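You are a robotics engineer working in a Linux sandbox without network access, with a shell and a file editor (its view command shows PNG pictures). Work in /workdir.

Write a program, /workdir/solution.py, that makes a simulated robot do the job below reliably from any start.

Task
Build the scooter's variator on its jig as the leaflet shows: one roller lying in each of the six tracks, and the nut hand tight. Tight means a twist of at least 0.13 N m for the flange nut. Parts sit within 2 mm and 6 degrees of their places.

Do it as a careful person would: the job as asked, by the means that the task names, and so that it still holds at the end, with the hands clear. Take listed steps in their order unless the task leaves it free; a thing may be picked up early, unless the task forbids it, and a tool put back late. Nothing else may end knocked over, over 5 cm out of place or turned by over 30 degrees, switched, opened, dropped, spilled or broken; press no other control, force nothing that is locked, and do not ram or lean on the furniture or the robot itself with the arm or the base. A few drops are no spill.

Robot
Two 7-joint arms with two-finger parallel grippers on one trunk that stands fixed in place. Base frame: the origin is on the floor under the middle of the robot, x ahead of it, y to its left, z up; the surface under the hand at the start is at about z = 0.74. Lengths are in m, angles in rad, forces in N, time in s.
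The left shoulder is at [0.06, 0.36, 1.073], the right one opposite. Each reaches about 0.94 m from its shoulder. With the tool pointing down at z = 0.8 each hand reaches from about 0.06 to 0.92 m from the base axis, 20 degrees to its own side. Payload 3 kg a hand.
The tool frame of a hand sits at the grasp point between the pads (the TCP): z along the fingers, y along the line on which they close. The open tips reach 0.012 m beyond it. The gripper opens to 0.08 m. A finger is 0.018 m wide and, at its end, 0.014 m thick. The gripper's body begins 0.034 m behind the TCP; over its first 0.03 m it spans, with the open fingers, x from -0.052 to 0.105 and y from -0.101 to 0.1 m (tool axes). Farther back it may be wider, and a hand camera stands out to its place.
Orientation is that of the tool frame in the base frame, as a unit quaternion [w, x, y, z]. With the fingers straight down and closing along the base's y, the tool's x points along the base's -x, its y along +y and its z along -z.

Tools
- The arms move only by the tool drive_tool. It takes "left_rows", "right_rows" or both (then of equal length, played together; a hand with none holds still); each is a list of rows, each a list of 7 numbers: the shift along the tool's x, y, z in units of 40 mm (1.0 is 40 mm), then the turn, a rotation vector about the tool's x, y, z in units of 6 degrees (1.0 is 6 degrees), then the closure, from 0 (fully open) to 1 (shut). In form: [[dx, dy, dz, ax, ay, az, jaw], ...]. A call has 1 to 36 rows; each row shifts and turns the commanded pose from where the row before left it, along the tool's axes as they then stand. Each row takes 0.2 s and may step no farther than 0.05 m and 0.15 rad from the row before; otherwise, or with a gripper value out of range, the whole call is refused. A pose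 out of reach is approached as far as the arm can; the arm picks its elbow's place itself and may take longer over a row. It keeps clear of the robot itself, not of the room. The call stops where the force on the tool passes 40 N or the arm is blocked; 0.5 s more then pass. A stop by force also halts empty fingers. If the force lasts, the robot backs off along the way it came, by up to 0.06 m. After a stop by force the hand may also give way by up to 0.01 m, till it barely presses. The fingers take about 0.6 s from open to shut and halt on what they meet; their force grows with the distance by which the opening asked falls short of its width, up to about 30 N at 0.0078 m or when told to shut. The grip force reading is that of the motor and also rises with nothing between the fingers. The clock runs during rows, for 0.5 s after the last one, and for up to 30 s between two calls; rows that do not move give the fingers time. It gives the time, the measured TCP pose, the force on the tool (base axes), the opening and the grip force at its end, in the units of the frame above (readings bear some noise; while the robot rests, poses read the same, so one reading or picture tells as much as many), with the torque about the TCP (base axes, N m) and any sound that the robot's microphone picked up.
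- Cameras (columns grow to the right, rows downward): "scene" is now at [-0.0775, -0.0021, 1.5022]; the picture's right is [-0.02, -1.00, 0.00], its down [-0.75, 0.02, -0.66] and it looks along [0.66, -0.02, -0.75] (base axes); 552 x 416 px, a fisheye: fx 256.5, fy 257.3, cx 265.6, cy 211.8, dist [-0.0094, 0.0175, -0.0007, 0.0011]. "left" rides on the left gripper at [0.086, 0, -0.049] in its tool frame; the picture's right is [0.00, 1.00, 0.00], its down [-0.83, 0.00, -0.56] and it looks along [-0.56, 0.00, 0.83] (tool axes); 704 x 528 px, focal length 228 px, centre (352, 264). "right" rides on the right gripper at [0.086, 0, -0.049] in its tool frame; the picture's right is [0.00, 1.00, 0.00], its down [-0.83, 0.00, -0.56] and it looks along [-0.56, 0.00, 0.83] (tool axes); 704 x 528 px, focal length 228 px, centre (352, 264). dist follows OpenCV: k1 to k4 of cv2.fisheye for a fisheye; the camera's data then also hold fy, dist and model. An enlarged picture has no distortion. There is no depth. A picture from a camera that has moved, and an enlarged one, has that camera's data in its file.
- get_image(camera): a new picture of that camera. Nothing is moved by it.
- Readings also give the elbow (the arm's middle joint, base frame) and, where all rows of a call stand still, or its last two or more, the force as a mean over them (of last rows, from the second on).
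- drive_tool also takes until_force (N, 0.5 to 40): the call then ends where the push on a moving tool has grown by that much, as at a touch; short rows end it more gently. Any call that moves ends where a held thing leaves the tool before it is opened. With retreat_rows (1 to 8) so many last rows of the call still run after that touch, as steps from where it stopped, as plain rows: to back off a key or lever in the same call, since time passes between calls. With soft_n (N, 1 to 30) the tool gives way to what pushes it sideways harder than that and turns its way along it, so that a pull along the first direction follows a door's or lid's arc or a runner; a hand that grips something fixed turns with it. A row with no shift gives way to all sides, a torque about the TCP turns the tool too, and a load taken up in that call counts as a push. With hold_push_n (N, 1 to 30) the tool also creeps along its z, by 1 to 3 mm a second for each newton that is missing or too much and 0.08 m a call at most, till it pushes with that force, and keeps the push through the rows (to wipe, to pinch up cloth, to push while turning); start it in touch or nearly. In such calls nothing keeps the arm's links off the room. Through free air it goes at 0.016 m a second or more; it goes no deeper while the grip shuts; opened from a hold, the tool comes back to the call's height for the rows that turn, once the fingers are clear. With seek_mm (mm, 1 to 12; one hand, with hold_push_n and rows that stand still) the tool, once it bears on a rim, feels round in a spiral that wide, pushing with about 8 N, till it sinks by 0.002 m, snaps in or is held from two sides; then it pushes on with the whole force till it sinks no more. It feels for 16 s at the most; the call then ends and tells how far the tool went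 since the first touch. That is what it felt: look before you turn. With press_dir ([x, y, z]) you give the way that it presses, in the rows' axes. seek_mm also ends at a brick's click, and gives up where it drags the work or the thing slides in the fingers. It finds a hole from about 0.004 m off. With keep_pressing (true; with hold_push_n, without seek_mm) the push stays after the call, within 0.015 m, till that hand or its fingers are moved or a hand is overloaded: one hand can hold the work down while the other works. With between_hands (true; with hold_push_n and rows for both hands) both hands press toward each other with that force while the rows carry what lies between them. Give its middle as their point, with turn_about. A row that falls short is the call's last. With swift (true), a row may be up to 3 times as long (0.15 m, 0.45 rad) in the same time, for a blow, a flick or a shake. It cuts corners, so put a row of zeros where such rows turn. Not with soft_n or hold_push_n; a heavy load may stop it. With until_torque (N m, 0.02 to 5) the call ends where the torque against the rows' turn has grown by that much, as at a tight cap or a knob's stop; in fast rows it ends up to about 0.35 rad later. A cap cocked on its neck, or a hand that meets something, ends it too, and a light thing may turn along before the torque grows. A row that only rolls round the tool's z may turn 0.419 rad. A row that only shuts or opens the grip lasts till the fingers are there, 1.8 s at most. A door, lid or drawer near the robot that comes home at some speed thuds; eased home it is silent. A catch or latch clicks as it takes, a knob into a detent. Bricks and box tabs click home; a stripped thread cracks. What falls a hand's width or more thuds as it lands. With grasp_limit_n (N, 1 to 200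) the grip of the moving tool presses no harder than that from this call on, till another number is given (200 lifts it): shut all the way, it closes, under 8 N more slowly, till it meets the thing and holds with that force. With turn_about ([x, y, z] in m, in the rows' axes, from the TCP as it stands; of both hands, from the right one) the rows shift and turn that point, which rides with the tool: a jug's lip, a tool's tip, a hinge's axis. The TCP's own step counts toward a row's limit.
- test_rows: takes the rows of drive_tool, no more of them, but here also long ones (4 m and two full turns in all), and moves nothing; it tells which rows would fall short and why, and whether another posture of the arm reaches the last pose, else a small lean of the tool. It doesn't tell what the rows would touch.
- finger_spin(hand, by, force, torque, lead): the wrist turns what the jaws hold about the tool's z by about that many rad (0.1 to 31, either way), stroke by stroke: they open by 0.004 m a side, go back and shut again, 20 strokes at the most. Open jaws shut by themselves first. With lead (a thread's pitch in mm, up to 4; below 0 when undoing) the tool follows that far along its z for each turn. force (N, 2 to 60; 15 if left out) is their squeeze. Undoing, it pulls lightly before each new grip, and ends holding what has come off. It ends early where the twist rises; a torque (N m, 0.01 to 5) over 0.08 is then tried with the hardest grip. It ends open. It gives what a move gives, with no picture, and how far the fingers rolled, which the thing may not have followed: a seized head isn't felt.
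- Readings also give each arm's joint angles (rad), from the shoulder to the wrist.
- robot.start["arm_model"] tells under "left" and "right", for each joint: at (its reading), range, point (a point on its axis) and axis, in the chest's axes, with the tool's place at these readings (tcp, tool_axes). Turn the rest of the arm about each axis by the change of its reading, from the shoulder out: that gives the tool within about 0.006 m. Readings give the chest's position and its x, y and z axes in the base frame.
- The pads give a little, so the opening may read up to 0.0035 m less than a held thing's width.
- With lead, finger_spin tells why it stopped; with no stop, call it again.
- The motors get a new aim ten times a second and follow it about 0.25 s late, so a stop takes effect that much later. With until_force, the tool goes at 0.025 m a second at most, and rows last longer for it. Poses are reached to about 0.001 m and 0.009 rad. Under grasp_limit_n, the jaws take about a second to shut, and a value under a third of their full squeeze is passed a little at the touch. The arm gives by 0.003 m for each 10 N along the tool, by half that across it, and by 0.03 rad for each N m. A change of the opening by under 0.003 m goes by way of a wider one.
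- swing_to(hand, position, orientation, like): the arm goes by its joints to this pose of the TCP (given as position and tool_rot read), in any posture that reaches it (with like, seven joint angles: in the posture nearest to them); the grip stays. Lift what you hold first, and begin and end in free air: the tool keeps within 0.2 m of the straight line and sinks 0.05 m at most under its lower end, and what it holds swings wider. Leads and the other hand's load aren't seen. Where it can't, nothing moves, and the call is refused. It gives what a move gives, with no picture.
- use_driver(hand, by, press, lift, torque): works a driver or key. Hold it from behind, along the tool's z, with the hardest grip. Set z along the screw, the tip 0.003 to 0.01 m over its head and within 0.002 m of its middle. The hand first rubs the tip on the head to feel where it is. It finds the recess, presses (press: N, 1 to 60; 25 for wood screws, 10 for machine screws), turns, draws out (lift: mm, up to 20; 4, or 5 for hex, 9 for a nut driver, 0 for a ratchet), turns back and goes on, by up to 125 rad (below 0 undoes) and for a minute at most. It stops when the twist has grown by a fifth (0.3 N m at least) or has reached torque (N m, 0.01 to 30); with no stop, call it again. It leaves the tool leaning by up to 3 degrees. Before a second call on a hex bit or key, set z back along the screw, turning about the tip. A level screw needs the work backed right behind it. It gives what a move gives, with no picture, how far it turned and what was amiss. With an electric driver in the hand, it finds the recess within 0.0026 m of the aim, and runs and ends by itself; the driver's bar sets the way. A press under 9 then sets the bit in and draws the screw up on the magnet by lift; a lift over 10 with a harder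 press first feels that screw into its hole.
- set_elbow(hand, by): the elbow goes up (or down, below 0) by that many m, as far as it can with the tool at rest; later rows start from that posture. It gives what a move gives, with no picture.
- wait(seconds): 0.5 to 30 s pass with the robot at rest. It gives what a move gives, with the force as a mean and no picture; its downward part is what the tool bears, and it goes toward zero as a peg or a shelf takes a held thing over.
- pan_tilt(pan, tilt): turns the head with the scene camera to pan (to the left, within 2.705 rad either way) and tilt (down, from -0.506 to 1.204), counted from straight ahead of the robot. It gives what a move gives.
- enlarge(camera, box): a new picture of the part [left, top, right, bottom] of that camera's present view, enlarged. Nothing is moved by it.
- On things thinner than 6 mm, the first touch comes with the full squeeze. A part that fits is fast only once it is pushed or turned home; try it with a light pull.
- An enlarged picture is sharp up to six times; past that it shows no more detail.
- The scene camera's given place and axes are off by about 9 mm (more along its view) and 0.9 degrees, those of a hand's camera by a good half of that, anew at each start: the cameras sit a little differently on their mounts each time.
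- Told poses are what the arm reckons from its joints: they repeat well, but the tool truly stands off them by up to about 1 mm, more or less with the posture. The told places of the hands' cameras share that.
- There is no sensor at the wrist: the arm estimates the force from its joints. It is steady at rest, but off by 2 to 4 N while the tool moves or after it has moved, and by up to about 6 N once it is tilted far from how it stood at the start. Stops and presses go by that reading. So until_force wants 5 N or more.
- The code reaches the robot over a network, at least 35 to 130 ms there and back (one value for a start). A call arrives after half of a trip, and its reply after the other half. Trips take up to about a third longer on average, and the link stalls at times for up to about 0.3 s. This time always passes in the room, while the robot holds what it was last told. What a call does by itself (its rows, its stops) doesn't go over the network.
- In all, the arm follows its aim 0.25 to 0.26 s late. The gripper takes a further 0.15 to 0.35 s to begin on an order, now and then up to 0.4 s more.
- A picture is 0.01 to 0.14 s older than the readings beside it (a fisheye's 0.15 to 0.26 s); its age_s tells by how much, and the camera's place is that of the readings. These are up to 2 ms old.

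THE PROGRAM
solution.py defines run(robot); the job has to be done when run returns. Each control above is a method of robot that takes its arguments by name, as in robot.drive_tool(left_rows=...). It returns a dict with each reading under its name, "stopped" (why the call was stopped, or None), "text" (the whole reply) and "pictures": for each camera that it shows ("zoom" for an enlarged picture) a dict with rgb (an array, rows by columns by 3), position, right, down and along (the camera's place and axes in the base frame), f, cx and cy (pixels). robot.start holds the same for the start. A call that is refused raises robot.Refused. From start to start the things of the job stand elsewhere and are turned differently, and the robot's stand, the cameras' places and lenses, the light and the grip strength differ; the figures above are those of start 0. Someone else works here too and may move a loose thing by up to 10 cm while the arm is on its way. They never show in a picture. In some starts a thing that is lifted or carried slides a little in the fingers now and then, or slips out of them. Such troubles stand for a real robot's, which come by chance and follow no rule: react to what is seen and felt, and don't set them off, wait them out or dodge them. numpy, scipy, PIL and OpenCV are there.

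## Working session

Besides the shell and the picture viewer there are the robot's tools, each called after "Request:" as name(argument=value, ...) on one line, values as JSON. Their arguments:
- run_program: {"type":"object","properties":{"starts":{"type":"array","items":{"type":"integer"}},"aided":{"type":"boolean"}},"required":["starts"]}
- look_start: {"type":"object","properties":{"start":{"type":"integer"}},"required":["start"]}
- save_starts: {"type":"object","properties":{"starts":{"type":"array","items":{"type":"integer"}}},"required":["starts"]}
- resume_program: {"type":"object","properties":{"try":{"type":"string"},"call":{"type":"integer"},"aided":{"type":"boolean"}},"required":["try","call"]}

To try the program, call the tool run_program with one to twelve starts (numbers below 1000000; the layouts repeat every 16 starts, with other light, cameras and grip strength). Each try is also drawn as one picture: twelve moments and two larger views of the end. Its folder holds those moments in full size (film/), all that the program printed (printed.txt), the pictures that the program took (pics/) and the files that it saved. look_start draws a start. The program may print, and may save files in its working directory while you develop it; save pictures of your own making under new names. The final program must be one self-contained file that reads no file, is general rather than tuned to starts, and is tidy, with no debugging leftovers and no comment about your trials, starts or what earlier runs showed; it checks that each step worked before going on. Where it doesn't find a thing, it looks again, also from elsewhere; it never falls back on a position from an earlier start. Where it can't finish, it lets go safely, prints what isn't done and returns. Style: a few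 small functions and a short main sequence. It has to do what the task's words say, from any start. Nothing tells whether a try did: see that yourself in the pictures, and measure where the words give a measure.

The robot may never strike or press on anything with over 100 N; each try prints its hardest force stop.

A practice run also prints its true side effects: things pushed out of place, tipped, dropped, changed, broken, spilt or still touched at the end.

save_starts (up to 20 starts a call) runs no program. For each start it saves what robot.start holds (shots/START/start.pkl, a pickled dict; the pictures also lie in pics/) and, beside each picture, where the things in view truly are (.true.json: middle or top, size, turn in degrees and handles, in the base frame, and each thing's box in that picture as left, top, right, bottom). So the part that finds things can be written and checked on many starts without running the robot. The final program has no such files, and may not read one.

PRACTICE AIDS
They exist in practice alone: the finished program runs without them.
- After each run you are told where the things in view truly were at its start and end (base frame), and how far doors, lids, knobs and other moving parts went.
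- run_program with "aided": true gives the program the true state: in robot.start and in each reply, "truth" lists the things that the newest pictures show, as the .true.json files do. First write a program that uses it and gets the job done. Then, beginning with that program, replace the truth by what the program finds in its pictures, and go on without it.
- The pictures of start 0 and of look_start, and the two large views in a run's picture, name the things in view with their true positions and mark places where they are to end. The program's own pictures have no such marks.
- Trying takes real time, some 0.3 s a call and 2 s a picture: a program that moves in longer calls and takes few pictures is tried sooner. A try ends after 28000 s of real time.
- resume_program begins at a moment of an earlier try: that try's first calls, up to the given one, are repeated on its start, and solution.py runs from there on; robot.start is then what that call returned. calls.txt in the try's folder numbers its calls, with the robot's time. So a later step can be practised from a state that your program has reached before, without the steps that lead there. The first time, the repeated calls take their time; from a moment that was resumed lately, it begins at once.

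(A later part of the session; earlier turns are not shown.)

```bash
cd /workdir && cat src/4_hand.py src/5_bench.py
```

```text
# --------------------------------------------------------------------- hands

OPENING = 7.0  # how much wider than a part the jaws stand around it

# Points on a finger, from its shut to its open place, and on the rest of the hand.
ACROSS = np.linspace(0, 14 + OPENING / 2, 6)
FINGER = np.vstack([lattice((-9, 9), ACROSS, (-7, -2, 3, 7.5)), lattice((-9, -4.5, 0, 4.5, 9), ACROSS, [12]),
                    lattice((-10, 0, 10), (0, 8, 16, 23), [-15]), lattice((-10, 0, 10), (0, 10, 20, 29), [-24])])
BODY = np.vstack([lattice((-14, -5, 5, 14), range(-100, 101, 10), [-31]),
                  lattice((-24, 24), range(-102, 103, 17), [-43]), lattice((-33, 33), range(-102, 103, 34), (-65, -95)),
                  lattice((-54, -43, -32), (-21, -7, 7, 21), [-42]), lattice([-56], (-21, 0, 21), (-58, -75)),
                  lattice((45, 58), (-20, 0, 20), [-55]), lattice((70, 82), range(-26, 27, 13), [-41]),
                  lattice((95, 107), range(-26, 27, 13), [-47]), lattice([115], (-26, 0, 26), [-75])]
                 + [circle(68, z, corners=8)[:-1] for z in (-125, -190, -255)])


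def hand_points(gap):
    finger = FINGER + Y * gap / 2
    return np.vstack([finger, finger * (1, -1, 1), BODY])


def attitude(yaw, tip=0.0):
    """The tool pointing down, turned by yaw and tipped about its closing line (camera up)."""
    return turn(Z * yaw) @ turn(Y * (180 + tip))


def taut(heights):
    """The heights of a string pulled tight over some heights."""
    string = heights.copy()
    for a, b in itertools.combinations(range(len(heights)), 2):
        string[a:b + 1] = np.maximum(string[a:b + 1], np.linspace(heights[a], heights[b], b - a + 1))
    return string


class Hand:
    """One arm with its gripper and camera."""

    def __init__(self, robot, side):
        self.robot, self.side = robot, side
        self.sign = 1 if side == "left" else -1
        self.shoulder = np.array([60, 360 * self.sign, 1073])
        self.home = shift((400, 480 * self.sign, 1000)) @ attitude(0)
        self.reading, self.jaw, self.tangled = robot.start, 0.0, False
        self.mount, self.offset, self.white = LENS, np.zeros(3), np.ones(3)
        self.aim, self.load = self.pose, None  # load: the part that it holds, in the tool's frame

    def call(self, control, **arguments):
        try:
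            return control(**arguments)
        except self.robot.Refused as refusal:
            raise Mishap(f"the robot refused a call: {refusal}") from refusal

    def read(self, name):
        return self.reading[f"{self.side}_{name}"]

    @property
    def pose(self):
        T = shift(np.array(self.read("position")) * 1000 + self.offset)
        T[:3, :3] = Rotation.from_quat(np.roll(self.read("tool_rot"), -1)).as_matrix()
        return T

    @property
    def gap(self):
        return self.read("width") * 1000

    def posture(self, T):
        """Shoulder to wrist distance, and the three wrist angles, with the elbow up."""
        z = T[..., :3, 2]
        forearm = flange = T[..., :3, 3] - 207 * z - self.shoulder
        for _ in range(4):
            out = unit(forearm - z * dot(forearm, z)[..., None])
            wrist = flange - 88 * out
            length = norm(wrist, axis=-1)
            bend = 0.21 + np.arccos(np.minimum((length ** 2 + 392.8 ** 2 - 326.6 ** 2) / (785.6 * length), 1))
            hinge = unit(np.cross(Z, wrist))
            forearm = unit(wrist * np.cos(bend)[..., None] + np.cross(hinge, wrist) * np.sin(bend)[..., None])
        roll = -self.sign * np.degrees(np.arctan2(dot(T[..., :3, 1], out), -dot(T[..., :3, 0], out)))
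        return length, angle_between(hinge, np.cross(out, z)), angle_between(forearm, z), wrap(roll + 45) - 45

    def strain(self, T):
        """How awkward poses are: 0 is easy, and 1 is the limit of the arm."""
        length, twist, bend, roll = self.posture(T)
        parts = [(length - 660) / 54, (360 - length) / 80, (twist - 25) / 95, (30 - bend) / 25,
                 (np.abs(roll + 45) - 110) / 40]
        return norm(np.maximum(parts, 0), 4, axis=0)

    def split(self, T):
        """An orientation as a lean from straight down and a yaw within the wrist's range."""
        lean = swing(-Z, T[:3, 2])
        yaw = bearing(-(inv(lean) @ T)[:3, 0])
        nominal = bearing(T[:3, 3] - self.shoulder) + self.sign * self.posture(T)[3]
        return turn_vector(lean), nominal + wrap(yaw - nominal)

    def path(self, start, end, step):
        """Poses from start to end, eased at both ends, that keep the wrist in its range."""
        (lean, yaw), (lean_end, yaw_end) = self.split(start), self.split(end)
        way = end[:3, 3] - start[:3, 3]
        ease = 0.7 if step > 10 else 0.0
        rows = max(norm(way) / step, np.hypot(norm(lean_end - lean), yaw_end - yaw) / 8)
        parts = np.linspace(0, 1, int(rows * (1 + 0.57 * ease)) + 2)[1:]
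        return [shift(start[:3, 3] + way * s) @ turn(lean + (lean_end - lean) * s)
                @ attitude(yaw + (yaw_end - yaw) * s)
                for s in (1 - ease) * parts + ease * parts ** 2 * (3 - 2 * parts)]

    def rows(self, poses, stride):
        """The robot's rows for some poses, cut up where they would be too long."""
        rows = []
        for a, b in zip([self.aim] + poses, poses):
            way, rotation = (inv(a) @ b)[:3, 3], turn_vector(inv(a) @ b)
            count = int(max(norm(way) / 49, norm(rotation) / 8.5) / stride) + 1
            rows += [[*(apply(turn(-rotation * k / count), way) / count / 40).tolist(),
                      *(rotation / count / 6).tolist(), self.jaw] for k in range(count)]
        return rows

    def play(self, poses, trust=0.0, **options):
        """Drives through the poses; gives the reason for a stop, if any.

        trust: the share by which the robot takes its next start from where the tool came to rest."""
        rows = self.rows(poses, 3 if options.get("swift") else 1)
        for k in range(0, len(rows), 36):
            self.reading = self.call(self.robot.drive_tool, **{f"{self.side}_rows": rows[k:k + 36]}, **options)
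            if self.load and self.gap < 5:
                name, self.load = self.load.shape.name, None
                raise Mishap(f"the {name} has slipped out of the fingers")
            if self.reading["stopped"]:
                self.aim = self.pose
                return self.reading["stopped"]
        miss = inv(poses[-1]) @ self.pose
        self.aim = poses[-1] @ shift(trust * miss[:3, 3]) @ turn(trust * turn_vector(miss))
        return None

    def misses(self, goal):
        return norm((self.pose - goal)[:3, 3]) > 4 or norm(turn_vector(inv(goal) @ self.pose)) > 4

    def follow(self, poses):
        """Drives through free air."""
        goal = poses[-1]
        stop = self.play(poses + [goal], 0.3)
        if not stop and self.misses(goal):
            self.aim = self.pose
            stop = self.play(self.path(self.aim, goal, 25) + [goal], 0.3)
        self.tangled = self.misses(goal)
        if stop or self.tangled:
            self.aim = self.pose
            raise Mishap(f"the {self.side} hand was stopped: {stop or 'out of reach'}")

    def move(self, goal, step=45.0):
        self.follow(self.path(self.aim, goal, step))

    def feel(self, goal, step=4.0, force=8.0):
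        """Goes down slowly till it touches something; gives the height that is left."""
        start, way = self.aim, unit((goal - self.aim)[:3, 3])
        if self.play(self.path(start, goal, step), until_force=force):
            self.aim = placed(goal, start[:3, 3] + way * (way @ (self.pose - start)[:3, 3]))
        return self.pose[2, 3] - goal[2, 3]

    def press(self, poses, force, **options):
        """Drives through some poses while it presses down."""
        self.play(poses, hold_push_n=force, press_dir=(-self.aim[2, :3]).tolist(), **options)
        self.aim = self.pose

    def untangle(self):
        """Lifts the hand, and swings the arm by its joints into the posture that it had at the start."""
        self.play(self.path(self.aim, raised(self.aim, 150), 45))
        position, orientation, like = (list(self.robot.start[f"{self.side}_{name}"])
                                       for name in ("position", "tool_rot", "joint angles"))
        self.reading = self.call(self.robot.swing_to, hand=self.side, position=position, orientation=orientation,
                                 like=like)
        self.aim, self.tangled = self.pose, False

    def travel(self, goal, blocks, land=True):
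        """Goes to a pose, or else to just over it, as low as the blocks on the way allow."""
        poses = np.array([self.aim] + self.path(self.aim, goal, 45))
        points = hand_points(max(self.gap, 80 * (1 - self.jaw)))
        points = apply(poses, np.vstack([points, self.load.corners]) if self.load else points)
        floor = np.full(points.shape[:2], TABLE + 58)
        for block in blocks:
            if block.summit > TABLE + 45:
                near = block.distance(points * (1, 1, 0) + Z * block.frame[2, 3]) < 28
                floor[near] = np.maximum(floor[near], block.summit + 15)
        lifts = taut(np.maximum(floor - points[..., 2], 0).max(axis=1))
        route = [raised(T, lift) for T, lift in zip(poses, lifts)]
        self.follow(self.path(self.aim, route[0], 25) + route[1:] + (self.path(route[-1], goal, 25) if land else []))

    def set_gap(self, gap, move=True):
        self.jaw = float(np.clip(1 - gap / 80, 0, 1))
        if move:
            self.play([self.aim])

    def viewing(self, eye, attitudes):
        """An easy pose, in one of some attitudes, that brings the camera as near to a point as may be."""
        back = unit((self.shoulder - eye) * (1, 1, 0))
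        poses = np.array([placed(T, eye + back * pull - (T @ self.mount)[:3, 3])
                          for pull in range(0, 300, 10) for T in attitudes])
        return poses[np.maximum(self.strain(poses), 0.8).argmin()]

    def facing(self, point, distance, yaw, tip=0.0):
        """The same for a camera that faces a point from a distance."""
        return self.viewing(point - distance * (attitude(yaw, tip) @ self.mount)[:3, 2], [attitude(yaw, tip)])

    def above(self, point):
        """The same for a camera right above a point."""
        yaw = bearing(point - self.shoulder)
        return self.viewing(point + Z * 160, [attitude(yaw + self.sign * spin, tip)
                                              for spin, tip in ((0, 30), (-90, 25), (-170, 12))])

    def look(self, point, radius):
        """An enlarged view of what lies within a radius of a point."""
        q = apply(inv(self.pose @ self.mount), np.vstack([circle(radius, 0), circle(0, radius / 2)]) + point)
        uv = np.clip(q[:, :2] / np.maximum(q[:, 2:], 1) * 228 + (352, 264), 0, (704, 528))
        half = np.array([352, 264]) * max(1 / 6, *np.ptp(uv, axis=0) / (704, 528))
        middle = np.clip((uv.min(axis=0) + uv.max(axis=0)) / 2, half, (704, 528) - half)
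        frame = [*(middle - half).tolist(), *(middle + half).tolist()]
        picture = self.call(self.robot.enlarge, camera=self.side, box=frame)["pictures"]["zoom"]
        lens = np.eye(4)
        lens[:3, :3] = Rotation.from_matrix(np.stack([picture[k] for k in ("right", "down", "along")], 1)).as_matrix()
        return View(picture, placed(lens @ inv(LENS), self.pose[:3, 3]), self.mount, self.gap, self.white)


# ----------------------------------------------------------------- the bench

TABLE_TOP = box(0, 2000, -2000, 2000, TABLE)
# In the jig's frame: its white label, the room that the work takes, and what stands behind it.
LABEL = strokes([rectangle(-68, -60, 47, 14.2)], 1)[0]
WORK = np.vstack([circle(47, 36), circle(47, 78), circle(8, 108)])
FURNITURE = [box(37, 450, -585, -215, 62), box(37, 60, -585, -223, 72), box(37, 55, -415, -335, 94),
             box(175, 450, -220, 240, 260), box(50, 450, 200, 390, 35), box(68, 450, 440, 700, 45)]
# The pegs and rails on the right and the left board, and how high parts lie on their pegs.
PEGS = {-1: [box(x - 5, x + 5, y - 9, y + 9, 17) for x in (0, 60) for y in (-80, 0, 80)]
        + [Block(19, 3, frame=shift((-60, y, 0))) for y in (-80, 0, 80)],
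        1: [Block(26, 7, frame=shift((-60, y, 0))) for y in (-95, -30, 35, 100)]
        + [Block(26, 10, frame=shift((38, y, 0))) for y in (-65, 70)]}
STANDS = {SHIM: 10, WASHER: 10, PLATE: 11.5}

# The leaflet's steps, with the number of parts.
ORDER = {SHIM: 1, SLEEVE: 1, SHEAVE: 1, ROLLER: 6, PLATE: 1, BUSH: 3, WASHER: 1, NUT: 1}
# Heights over the table at which the parts on the shaft sit (the nut before it is turned), and are let go.
SEATS = {SHIM: 47, SLEEVE: 49, SHEAVE: 49.2, PLATE: 76.4, WASHER: 89.2, NUT: 99}
RELEASES = {SHIM: 72, SLEEVE: 56, SHEAVE: 52, PLATE: 78, WASHER: 95, NUT: 98}
SHAFT_TIP, NUT_SEAT = 104.5, 92
# The seats on the sheave. A roller's x points outward and its y up.
ON_SHEAVE = {ROLLER: [turn(Z * a) @ shift((21.4, 0, 17.8)) @ turn(X * 90) @ shift(-ROLLER.middle) for a in TRACKS],
             BUSH: [shift(pin + Z * 24.8) for pin in PINS]}
ROTOR = (SHEAVE, ROLLER, PLATE, BUSH)  # what turns as one on the shaft
SHEAVE_YAW = 62  # a pin toward the label, once the nut has dragged it round a little


class Part:
    """A shape at a pose, and how well it fitted a picture there."""

    def __init__(self, shape, pose, score=1.0):
        self.shape, self.pose, self.score = shape, pose, score
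        self.middle, self.corners = apply(pose, shape.middle), apply(pose, shape.corners)
        self.blocks = [block.moved(pose) for block in shape.blocks]
        self.hull = self.middle + 1.15 * (apply(pose, shape.points) - self.middle)

    def overlaps(self, other):
        return norm((self.middle - other.middle)[:2]) < max(self.shape.radius, other.shape.radius) + 3


def on_its_side(T):
    """A lying part's pose, rolled so that its y is level, as the jaws will roll it."""
    roll = -np.degrees(np.arctan2(T[2, 1], -T[2, 0]))
    return T @ turn(Z * roll) if abs(T[2, 2]) < 0.5 else T


class Bench:
    """What is known of the table: the jig and what is built on it, the boards and the loose parts."""

    def __init__(self, hands):
        self.hands, self.jig, self.furniture = hands, None, []
        self.boards, self.sightings, self.built = {}, [], []
        self.last_place = np.zeros(3)
        self.setbacks, self.patience, self.chance = 0, 30, np.random.default_rng(0)

    def whim(self, count):
        """Random costs that grow with each setback, so that what failed isn't tried the same way again."""
        return self.chance.random(count) * min(self.setbacks, 4)

    def fitted(self, shape):
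        return [part for part in self.built if part.shape is shape]

    def move_built(self, part, T, riders=()):
        """Corrects the pose of a built part, and moves the parts of some other shapes with it."""
        change = T @ inv(part.pose)
        self.built = [Part(other.shape, change @ other.pose) if other is part or other.shape in riders else other
                      for other in self.built]

    @staticmethod
    def settled(shape, T):
        """A part that was let go just over the table, as it will come to rest."""
        spot = apply(T, shape.middle) * (1, 1, 0) + Z * (TABLE - 0.5)
        upright = abs(T[2, 2]) > 0.5
        return Part(shape, shape.resting(spot, 0 if upright else 90, bearing(T[:3, 0 if upright else 2])), 0.99)

    def missing(self, shape):
        """How many parts of a shape are still to be built in."""
        return ORDER[shape] - len(self.fitted(shape))

    def on_shaft(self, height, yaw):
        return shift(apply(self.jig, Z * height)) @ turn(Z * yaw)

    def on_work(self, points):
        return norm((points - self.jig[:3, 3])[..., :2], axis=-1) < 43

    def is_free(self, shape, seat):
        return not any(Part(shape, seat).overlaps(part) for part in self.fitted(shape))

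    def seats(self, shape):
        """The poses in which the parts of a shape are to sit."""
        if shape in ON_SHEAVE:
            return [self.fitted(SHEAVE)[0].pose @ seat for seat in ON_SHEAVE[shape]]
        if shape is PLATE:
            return [self.on_shaft(SEATS[shape], bearing(self.fitted(SHEAVE)[0].pose[:3, 0]))]
        return [self.on_shaft(SEATS[shape], bearing(self.jig[:3, 0]) + SHEAVE_YAW)]

    def free_seats(self, shape):
        return [seat for seat in self.seats(shape) if self.is_free(shape, seat)]

    def screened(self, view, shape):
        """A view of the work, set up to leave out what its other parts hide of a shape."""
        view.screens = self.furniture[len(FURNITURE) + 1:] + [
            block for part in self.built if part.shape is not shape for block in part.blocks]
        return view

    @property
    def loose(self):
        """The loose parts: the best sightings, one for each place and no more of a shape than there are."""
        parts = []
        for part in sorted(self.sightings, key=lambda part: -part.score):
            if (sum(other.shape is part.shape for other in parts) < self.missing(part.shape)
                    and not any(part.overlaps(other) for other in parts)):
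                parts.append(part)
        return parts

    def set_jig(self, jig):
        self.jig = jig
        self.furniture = [block.moved(jig) for block in FURNITURE + JIG.blocks]

    def blocks(self, but=None):
        """All obstacles, but for one part."""
        parts = self.loose + self.built + list(self.boards.values())
        parts = [part for part in parts if part is not but]
        return ([TABLE_TOP] + self.furniture + [block for part in parts for block in part.blocks]
                + [peg.moved(board.pose) for side, board in self.boards.items() for peg in PEGS[side]])

    def open_ground(self, points):
        """Which points lie over the table's top, clear of the furniture and of the jig's bright spots."""
        x, y, _ = np.moveaxis(apply(inv(self.jig), points), -1, 0)
        clear = [block.distance(points) > 0 for block in self.furniture[:len(FURNITURE)]]
        return np.all(clear + [np.abs(x + 22) < 208, np.abs(y) < 610,
                               np.hypot(np.abs(x) - 63, np.abs(y) - 78) > 9,
                               (np.abs(x + 63) > 9) | (np.abs(y) > 53)], axis=0)

    @property
    def slabs(self):
        return [board.blocks[0] for board in self.boards.values()] + [JIG.blocks[0].moved(self.jig)]

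    def overhang(self, point, lift):
        """How far a point lies beside the board or the jig's base that is this high; for the table, within any."""
        gaps = [slab.distance(point * (1, 1, 0) + Z * (TABLE + 6)) for slab in self.slabs if lift in (0, slab.top)]
        return min(gaps, default=np.inf) if lift else 4 - min(gaps)

    def recognise(self, view, pixel, shape, reach):
        """The part of a shape, at rest in any way, that best fits the picture near a pixel."""
        sag = 6 if shape.period == 120 else 0.7
        floors = {(0, 0), (JIG.blocks[0].top, 0), (BOARD.height, 0), (BOARD.height, STANDS.get(shape, 0))}
        fits = [(0.0, np.eye(4))]
        for rests, (lift, stand) in itertools.product(shape.rests, floors):
            tilt, height = sag if abs(rests[0][2, 2]) > 0.5 else 5, apply(rests[0], shape.middle)[2]
            point = view.on_level(pixel, TABLE + lift + stand + height) - Z * height
            if self.overhang(point, lift) < 6:
                view.screens = [slab for slab in self.slabs if not lift and slab.distance(point + Z) < 25]
                score, T = locate(view, shape, [shift(point) @ T for T in rests], reach, (5, 5, sag, tilt, tilt, 10))
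                fits.append((score * (0.75 if self.overhang(apply(T, shape.middle), lift) > 2 * sag else 1), T))
        score, T = max(fits, key=lambda fit: fit[0])
        return Part(shape, on_its_side(T), score)

    def find_board(self, view, side):
        for pixel in itertools.islice(view.patches(WOOD, 200, 0.5, self.open_ground), 1):
            point = view.on_level(pixel, TABLE + 12) - Z * 12
            guesses = [shift(point + X * x) @ T for T in BOARD.rests[0] for x in (-20, 20)]
            score, T = locate(view, BOARD, guesses, 45, (9, 9, 0.3, 0.1, 0.1, 3))
            if score > 0.5:
                self.boards[side] = Part(BOARD, T @ turn(Z * 180 * (T[0, 0] < 0)), score)

    def find_parts(self, view):
        """Takes note of the loose parts in a picture."""
        known = [apply(self.jig, WORK)] + [part.hull for part in self.loose if part.score > 0.7]
        for shapes in ([SHEAVE], [PLATE], [ROLLER], [BUSH, NUT, SLEEVE, SHIM, WASHER]):
            size, least, reach = (70, 0.3, 22) if shapes[0].period == 120 else (15, 0.15, 9)
            shapes = [shape for shape in shapes if self.missing(shape)]
            for pixel in view.patches(shapes[0].tint, size, least, self.open_ground, known) if shapes else ():
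                parts = [self.recognise(view, pixel, shape, reach) for shape in shapes]
                parts = [part for part in parts if part.score > (0.3 if part.shape is ROLLER else 0.42)]
                known += [part.hull for part in sorted(parts, key=lambda part: part.score)[-1:]]
                self.sightings += [part for part in parts if self.open_ground(part.middle * (1, 1, 0) + Z * 750)
                                   and view.shows(part.middle + circle(14, 0)).all()]

    def refit(self, view):
        """Corrects the poses of the plate and the sheave, which turn freely, by a picture of the work."""
        shapes = [shape for shape in (PLATE, SHEAVE) if self.fitted(shape)][:1 + bool(self.missing(BUSH))]
        for shape, play, riders in zip(shapes, (28, 4), (ROTOR, ON_SHEAVE)):
            part, lead = self.fitted(shape)[0], self.fitted(shapes[0])[0]
            yaw = wrap(bearing(lead.pose[:3, 0]) - bearing(part.pose[:3, 0]), 120)
            guesses = [part.pose @ turn(Z * (yaw + a)) for a in range(-play, play + 1, 4)]
            score, T = locate(self.screened(view, shape), shape, guesses, 1, (0.5, 0.5, 0.3, 0.3, 0.3, 3))
            if score > 0.45:
                self.move_built(part, T, riders)

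    def check_seat(self, view, shape, seat):
        """Takes note of the part that sits in a seat, or is caught above it."""
        lifts = np.arange(0, TABLE + SHAFT_TIP + 2 - seat[2, 3], 2.5)
        guesses = [raised(T, lift) for T in spun(seat, shape.period, 6) for lift in lifts]
        score, T = locate(self.screened(view, shape), shape, guesses, 1, (0.5, 0.5, 1.5, 2, 2, 5), keep=5)
        off = apply(T, shape.middle) - apply(seat, shape.middle)
        if score > 0.45 and norm(off[:2]) < 2.5:
            (self.built if off[2] < {BUSH: 3.7, NUT: 3}.get(shape, 2) else self.sightings).append(Part(shape, T))

    def check_track(self, view, seat):
        """Takes note of whether a roller lies in a track, if the track is in sight."""
        back = apply(seat, lattice((-3, 0, 3), [7.7], (3, 5, 8, 10)))
        seen = self.screened(view, ROLLER).sees(back)
        if seen.mean() < 0.5:
            return
        self.built = [part for part in self.built if part.shape is not ROLLER or not part.overlaps(Part(ROLLER, seat))]
        if view.tinted(view.colours(back[seen]), BLUE).mean() > 0.4:
            middle = seat @ shift(ROLLER.middle)
            guesses = [raised(middle, lift) @ turn(way) @ shift(-ROLLER.middle)
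                       for way, lift in ((Y * 0, 0), (Y * 90, 3.6), (Y * 45, 5), (Y * -45, 5), (X * 90, 6.5))]
            fits = [locate(view, ROLLER, [T], 2, (1, 1, 1, 4, 4, 4)) for T in guesses]
            if fits[0][0] > max(0.3, *(score for score, _ in fits[1:])):
                self.built.append(Part(ROLLER, fits[0][1]))

    def find_stray(self, view, shape):
        """Takes note of a small part that lies on the work, out of its place."""
        top = TABLE + (78.5 if self.fitted(PLATE) else 66)
        known, fits = [part.hull for part in self.fitted(shape)], []
        for pixel in view.patches(shape.tint, 15, 0.3, self.on_work, known, top + 7):
            spot = view.on_level(pixel, top + 7) - Z * 7
            guesses = [shape.resting(spot, tilt, yaw) for tilt in (0, 30, 60, 90, 180) for yaw in range(0, 360, 20)]
            fits.append(locate(self.screened(view, shape), shape, guesses, 8, (3, 3, 2, 15, 15, 15), keep=6))
        fits = [fit for fit in fits if norm((apply(fit[1], shape.middle) - self.jig[:3, 3])[:2]) > 12]
        score, T = max(fits, key=lambda fit: fit[0], default=(0.0, None))
        if score > (0.3 if shape is ROLLER else 0.6):
            self.sightings.append(Part(shape, T, score))

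    def forget(self, point, radius, axes=(1, 1, 0)):
        self.sightings = [part for part in self.sightings if norm((part.middle - point) * axes) > radius]
```

```bash
cd /workdir && cat src/6_plan.py src/8_main.py; cat dev/mk.sh
```

```text
# ------------------------------------------------------------------ planning

class Grip(NamedTuple):
    """A way to hold a part: the tool's pose in the part's frame."""
    tool: np.ndarray
    width: float
    cost: float


class Plan(NamedTuple):
    """A way to take a part from its pose (start) to another (goal), which may be a stop on the table."""
    cost: float
    hand: Hand
    part: Part
    grip: Grip
    start: np.ndarray
    goal: np.ndarray = None
    stopover: bool = False


def clearance(tools, width, blocks):
    """How close the hand comes to some blocks at each of some poses, up to 8."""
    body = hand_points(width)
    x, y, z = np.moveaxis(tools[:, :3, :3] @ body.T + tools[:, :3, 3:], 1, 0).reshape(3, -1).astype(np.float32)
    owners, room = np.repeat(np.arange(len(tools)), len(body)), np.full(len(tools), 8.0)
    for block in sorted(blocks, key=lambda block: -block.summit):
        low = z < block.summit + 8
        if low.mean() < 0.7 if len(z) else False:
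            x, y, z, owners, low = x[low], y[low], z[low], owners[low], low[low]
        reach = np.abs(block.frame[:2, :3]) @ (*np.add(block.half, block.radius), block.top) + 8
        near = low & (np.abs(x - float(block.frame[0, 3])) < reach[0]) & (np.abs(y - float(block.frame[1, 3])) < reach[1])
        np.minimum.at(room, owners[near], block.distance(np.stack([x[near], y[near], z[near]], axis=1)))
    return room


def tightness(room):
    return np.where(room > 0.05, 4 * np.exp(-np.abs(room) / 1.5), np.inf)


def side_grips(shape, width, span, heights, spins=(0,), most=180):
    """Grips across a part's axis, within a span of its height, with the tool tipped by up to most."""
    line = np.outer(np.linspace(*span, 12), Z)
    grips = []
    for tip, height, x in itertools.product(TIPS[np.abs(TIPS) <= most], heights, (-4.5, -2, 0, 2, 4.5)):
        corner = 4.5 * (np.abs(polar(1, tip)).sum() - 1) * (abs(tip) <= 60)  # how much lower it reaches when tipped
        tool = shift(Z * (height + corner)) @ attitude(spins[0], tip) @ shift((-x, 0, -7.5))
        u, _, w = apply(inv(tool), line).T
        depths = np.min([9 - np.abs(u), 12 - w, w + 7], axis=0)
        hold = min(1, np.clip(depths / 2.5, 0, 1).mean() * max(1, (span[1] - span[0]) / 8))
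        for T in [turn(Z * (spin - spins[0])) @ tool for spin in spins] if hold > 0.25 else ():
            own = tightness(clearance(T[None], width + 0.3, shape.blocks[1:]))[0]
            grips += [Grip(T, width, 1.5 / hold - 1.5 + own + abs(u.mean()) / 10)] * int(own < np.inf)
    return grips


def corner_grips(width):
    """Grips on a thin ring that lies flat on the table, with the lowest corners of tipped fingers."""
    return [Grip(shift((0.7 * np.sign(tip), 0, 0.2)) @ attitude(0, tip) @ shift((9 * np.sign(tip), 0, -12)), width, 6)
            for tip in (20, -20, 30, -30, 38, -38)]


TIPS = np.array([0, 180] + [sign * tip for sign in (1, -1)
                            for tip in (10, 20, 30, 38, 45, 60, 75, 90, 105, 120, 135, 150, 165)])
GRIPS = {
    SHIM: side_grips(SHIM, 27, (0.4, 1.6), (-0.5, 4.7), most=45) + corner_grips(27),
    WASHER: side_grips(WASHER, 22, (0.4, 2.1), (1, 4.7), most=45) + corner_grips(22),
    SLEEVE: side_grips(SLEEVE, 20, (0.5, 27.5), (19, 24), most=90),
    SHEAVE: side_grips(SHEAVE, 27, (17.8, 25.5), [23.7], (0, 60), 45),
    PLATE: side_grips(PLATE, 25.6, (2, 12.3), [9.5], range(0, 120, 15), 45),
    BUSH: side_grips(BUSH, 15.5, (5.5, 14.6), (7, 10, 12, 14, 16.5)),
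    NUT: side_grips(NUT, 19, (1.6, 14), (9, 12, 15), most=90) + side_grips(NUT, 23, (0.3, 1.6), (1, 5)),
    PIN: side_grips(PIN, 5.8, (29, 37.7), [34.5], most=45),
    ROLLER: side_grips(ROLLER, 16, (0.8, 12.2), (6.5, 9), most=90)
    + [Grip(shift(ROLLER.middle) @ turn(X * 90) @ shift((-side * x, 0, -z)), 13, cost) for side in (-1, 1)
       for x, z, cost in ((2, 12, 0), (4.5, 14.5, 0.3), (9, 12, 0.3), (12.2, 13.6, 0.5), (2, 16.5, 3))],
}
PINCHES = [Grip(attitude(yaw, tip) @ turn(X * roll) @ shift((-x, 0, -z)), 0, cost + abs(roll) / 10)
           for yaw in range(0, 360, 15) for tip in (0, 15, -15, 30, -30, 45) for roll in (0, 15, -15)
           for x, z, cost in ((0, 9, 6), (4.5, 9, 6.5), (-4.5, 9, 6.5), (0, 12, 7.5), (6.5, 11.5, 8), (-6.5, 11.5, 8),
                              (0, 14, 11), (7, 13.5, 12), (-7, 13.5, 12))]
# Shut fingers that push along x with the lowest corner of one side, or drag with their lowest edge, at the origin.
PUSHES = np.array([shift((-14, side, 0)) @ attitude(yaw, tip) @ shift((9 * np.sign(tip), 0, -12))
                   for yaw in (90, -90) for tip in (0, 10, -10, 20, -20, 30, -30, 45) for side in (0, -3, 3)])
DRAGS = np.array([attitude(yaw, tip) @ shift((9 * np.sign(tip), side, -12))
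                  for yaw in range(0, 360, 15) for tip in (0, 15, -15, 30, -30, 45) for side in (0, -9, 9)])
# How a roller is held in its track: cost, how far out from and up over its seat, and the outward lean of the
# fingers, which have to pass between the shaft and a pin and end just over the sleeve.
LAYINGS = ((0, 2.0, 4.7, 15), (0.5, 1.4, 4.3, 18), (2, 1.0, 4.5, 20), (5, 0.9, 5.7, 22), (10, 0.8, 7.6, 25))


def hold_costs(hand, tools, width, blocks):
    """How hard it is for a hand to stand at some poses; infinite where it can't."""
    lean = angle_between(tools[..., :3, 2], -Z)
    costs = np.where(lean < 62, (lean / 25) ** 2 + 6 * np.maximum(-tools[..., 2, 0], 0), np.inf)
    strain, roll = hand.strain(tools[costs < np.inf]), hand.posture(tools[costs < np.inf])[3]
    costs[costs < np.inf] += np.where(strain < 0.88, 4 * strain ** 2 + ((roll + 10) / 200) ** 2, np.inf)
    costs[costs < np.inf] += tightness(clearance(tools[costs < np.inf], width, blocks))
    return costs


def best_holds(hand, shape, grips, places, blocks):
    """For each grip (all of one width), the least cost of it at one of some places (cost, pose), and that pose."""
    poses = (np.array([pose for _, pose in places])[:, None] @ shape.likenesses).reshape(-1, 4, 4)
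    costs = hold_costs(hand, poses[:, None] @ np.array([grip.tool for grip in grips]), grips[0].width, blocks)
    costs += np.repeat([cost for cost, _ in places], len(shape.likenesses))[:, None]
    return costs.min(axis=0), poses[costs.argmin(axis=0)]


def cheapest(plans):
    return min((plan for plan in plans if plan and plan.cost < np.inf), key=lambda plan: plan.cost, default=None)


def pick_plans(bench, hands, part):
    """The ways to take hold of a part, grouped by hand and width; their goals are left open."""
    groups = []
    for hand in hands:
        for _, grips in itertools.groupby(GRIPS[part.shape], lambda grip: grip.width):
            grips = list(grips)
            costs, starts = best_holds(hand, part.shape, grips, [(0, part.pose)], bench.blocks(part))
            costs += bench.whim(len(costs)) + 20 * max(0.5 - part.score, 0)
            groups.append([Plan(cost + grip.cost, hand, part, grip, start)
                           for cost, grip, start in zip(costs, grips, starts) if cost < np.inf])
    return [group for group in groups if group]


def pinch_plans(bench, hands, part):
    """The same for a rough pinch, heedless of how it lies, that gets a small part out of a corner."""
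    tools = shift(part.middle) @ np.array([pinch.tool for pinch in PINCHES])
    width, groups = 2 * part.shape.radius + 1, []
    for hand in hands if part.shape in (ROLLER, BUSH, NUT) else ():
        costs = hold_costs(hand, tools, width, bench.blocks(part))
        costs += [pinch.cost for pinch in PINCHES] + bench.whim(len(costs))
        groups.append([Plan(costs[k], hand, part, Grip(inv(part.pose) @ tools[k], width, 0), part.pose)
                       for k in np.argsort(costs)[:8] if costs[k] < np.inf])
    return [group for group in groups if group]


def complete(bench, groups, goals):
    """The best of some ways to hold a part by which it can be brought to one of some goals."""
    plans = []
    for group in groups:
        hand, part = group[0].hand, group[0].part
        costs, ends = best_holds(hand, part.shape, [plan.grip for plan in group], goals, bench.blocks(part))
        plans += [plan._replace(cost=plan.cost + cost, goal=end) for plan, cost, end in zip(group, costs, ends)]
    return cheapest(plans)


def free_spot(bench, part):
    """A roomy place on the table that both hands reach well."""
    spots = apply(bench.jig, lattice(range(-200, 41, 15), range(-450, 451, 15), [5]))
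    room = np.min([block.distance(spots) for block in bench.blocks(part) if block is not TABLE_TOP], axis=0)
    room = np.minimum(room, spots[:, 0] - bench.jig[0, 3] + 245) - part.shape.radius
    tools = np.array([shift(spot) @ attitude(0) for spot in spots])
    costs = sum(hand.strain(tools) for hand in bench.hands) + norm(spots - bench.jig[:3, 3], axis=1) / 300
    return spots[(costs - np.minimum(room, 45) / 10 + bench.whim(len(spots)) / 4).argmin()] * (1, 1, 0) + Z * TABLE


def plan_stopover(bench, groups, goals):
    """A way to set a part down so that it can then be brought to a goal, or at least lies better."""
    part = groups[0][0].part
    shape, spot, plans = part.shape, free_spot(bench, part), []
    for tilt in [0] * (shape is not ROLLER) + [90] * (len(shape.rests) > 1):
        for yaw in range(0, 360, 30) if tilt else range(0, max(shape.period, 1), 15):
            rest = shape.resting(spot, tilt, yaw)
            askew = ([shape.resting(spot, tilt + more, yaw) for more in (-18, 18)] if tilt else
                     [shape.resting(spot, 15, a) for a in range(0, 360, 45)])
            plan = complete(bench, groups, [(3, rest)] + [(5, T) for T in askew if len(shape.rests) > 1])
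            if plan and not any(other.cost < plan.cost + 2 for other in plans):
                onward = complete(bench, pick_plans(bench, bench.hands, Part(shape, rest)), goals)
                plans.append(plan._replace(cost=plan.cost + (onward.cost if onward else 25), stopover=True))
        if plans and cheapest(plans).cost < 18:
            break
    return cheapest(plans)


def plan_shove(bench, part):
    """The cost, the hand, the tool's first pose and the shift by which a part is best slid into more room."""
    blocks, points = bench.blocks(part), apply(part.pose, part.shape.points) - part.middle
    foot, top = points[:, 2].min() + 1, points[:, 2].max()
    options = [(np.inf, None, None, None)]
    for way in polar(np.array([[24], [45], [80]]), np.arange(0, 360, 15)).reshape(-1, 3):
        track = part.middle + np.linspace(0, 1, 12)[:, None] * way
        room = np.min([block.distance(track) for block in blocks if block.summit > part.middle[2] - 3], axis=0)
        if room.min() < min(room[0], 11) - 1 or bench.on_work(part.middle):
            continue
        rear = turn(Z * bearing(way)) @ shift(X * ((points @ unit(way)).min() - 3)) @ PUSHES
        kinds = [(0, 0, raised(rear, foot)), (3, 0, raised(rear, max(foot, top - 2.5))),
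                 (3 + norm(np.cross(way, part.pose[:3, 2])) / 4, 2.5, raised(DRAGS, top))]
        moved = Part(part.shape, shift(0.5 * way) @ part.pose)  # what rolls goes only half the way
        holds = pick_plans(bench, bench.hands, moved) or pinch_plans(bench, bench.hands, moved)
        onward = cheapest(sum(holds, [])).cost if holds else 25
        for hand, (cost, push, tools) in itertools.product(bench.hands, kinds):
            tools = shift(part.middle) @ tools
            costs = sum(hold_costs(hand, shift(s * way) @ tools, -OPENING, blocks) for s in (0, 0.3, 1)) / 3
            costs += cost + onward + bench.whim(len(tools))
            options.append((costs.min(), hand, raised(tools[costs.argmin()], -push), way))
    return min(options, key=lambda option: option[0])


def releases(shape, seat):
    """The places (cost, pose) at which a part may be let go over its seat."""
    if shape is ROLLER:
        return [(cost, seat @ shift((out, up, 0)) @ turn(Z * -lean)) for cost, out, up, lean in LAYINGS]
    if shape is BUSH:
        return [(0, seat)]
    goal = raised(seat, RELEASES[shape] - SEATS[shape])
    others = spun(goal, shape.period, 15) if shape is not PLATE else []
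    return [(0, goal)] + [(1.5 * (shape is SHEAVE), T) for T in others[1:]]


def choose(bench, parts, goals):
    """The best way to bring one of some parts to one of some goals, or nearer to it."""
    holds = [pick_plans(bench, bench.hands, part) for part in parts]
    plans = [complete(bench, groups, goals) for groups in holds]
    for part, groups in zip(parts, holds):
        if not any(plan and plan.cost < 12 for plan in plans):
            groups = groups + pinch_plans(bench, bench.hands, part)
            plans += [plan_stopover(bench, groups, goals)] if groups else []
    return cheapest(plans)


# ------------------------------------------------------------------- the job

def clear_hands(bench):
    """Sets down what the hands hold, and gets them clear of the table."""
    for hand in bench.hands:
        hand.aim = hand.pose
        if hand.tangled:
            hand.untangle()
        if hand.load:
            put_away(bench, hand)
        elif hand.pose[2, 3] < TABLE + 160:
            bench.last_place = hand.pose[:3, 3]
            let_go(hand)


def recover(bench):
    """Clears the hands after a mishap, and looks at the table where it happened."""
    clear_hands(bench)
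    if bench.jig is not None and (bench.built or bench.sightings):
        y = bench.last_place[1] - bench.jig[1, 3]
        scan(bench, bench.hands[int(y > 0)], y, 10)


def persist(bench, step, *arguments):
    """Does a step, and tries it again after a mishap."""
    for bench.setbacks in range(min(8, bench.patience)):
        try:
            if bench.setbacks:
                recover(bench)
            return step(bench, *arguments)
        except Mishap as mishap:
            bench.patience -= 1
            print(f"Setback: {mishap}.")
    raise Mishap("too many setbacks")


def run(robot):
    bench = Bench([Hand(robot, "right"), Hand(robot, "left")])
    try:
        persist(bench, survey)
        for shape in ORDER:
            while bench.missing(shape):
                persist(bench, build_in, shape)
        persist(bench, tighten)
    except Mishap:
        missing = [f"{shape.name} ({bench.missing(shape)})" for shape in ORDER if bench.missing(shape)]
        print(f"Not done: the nut is not tight; parts not built in: {', '.join(missing) or 'none'}.")
    for step in [clear_hands] + [functools.partial(park, hand=hand) for hand in bench.hands]:
        with contextlib.suppress(Mishap):
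            step(bench)
#!/bin/bash
cd /workdir; cat src/[1-8]_*.py dev/devlog.py "$@" > solution.py; python3 -m py_compile solution.py; date
```

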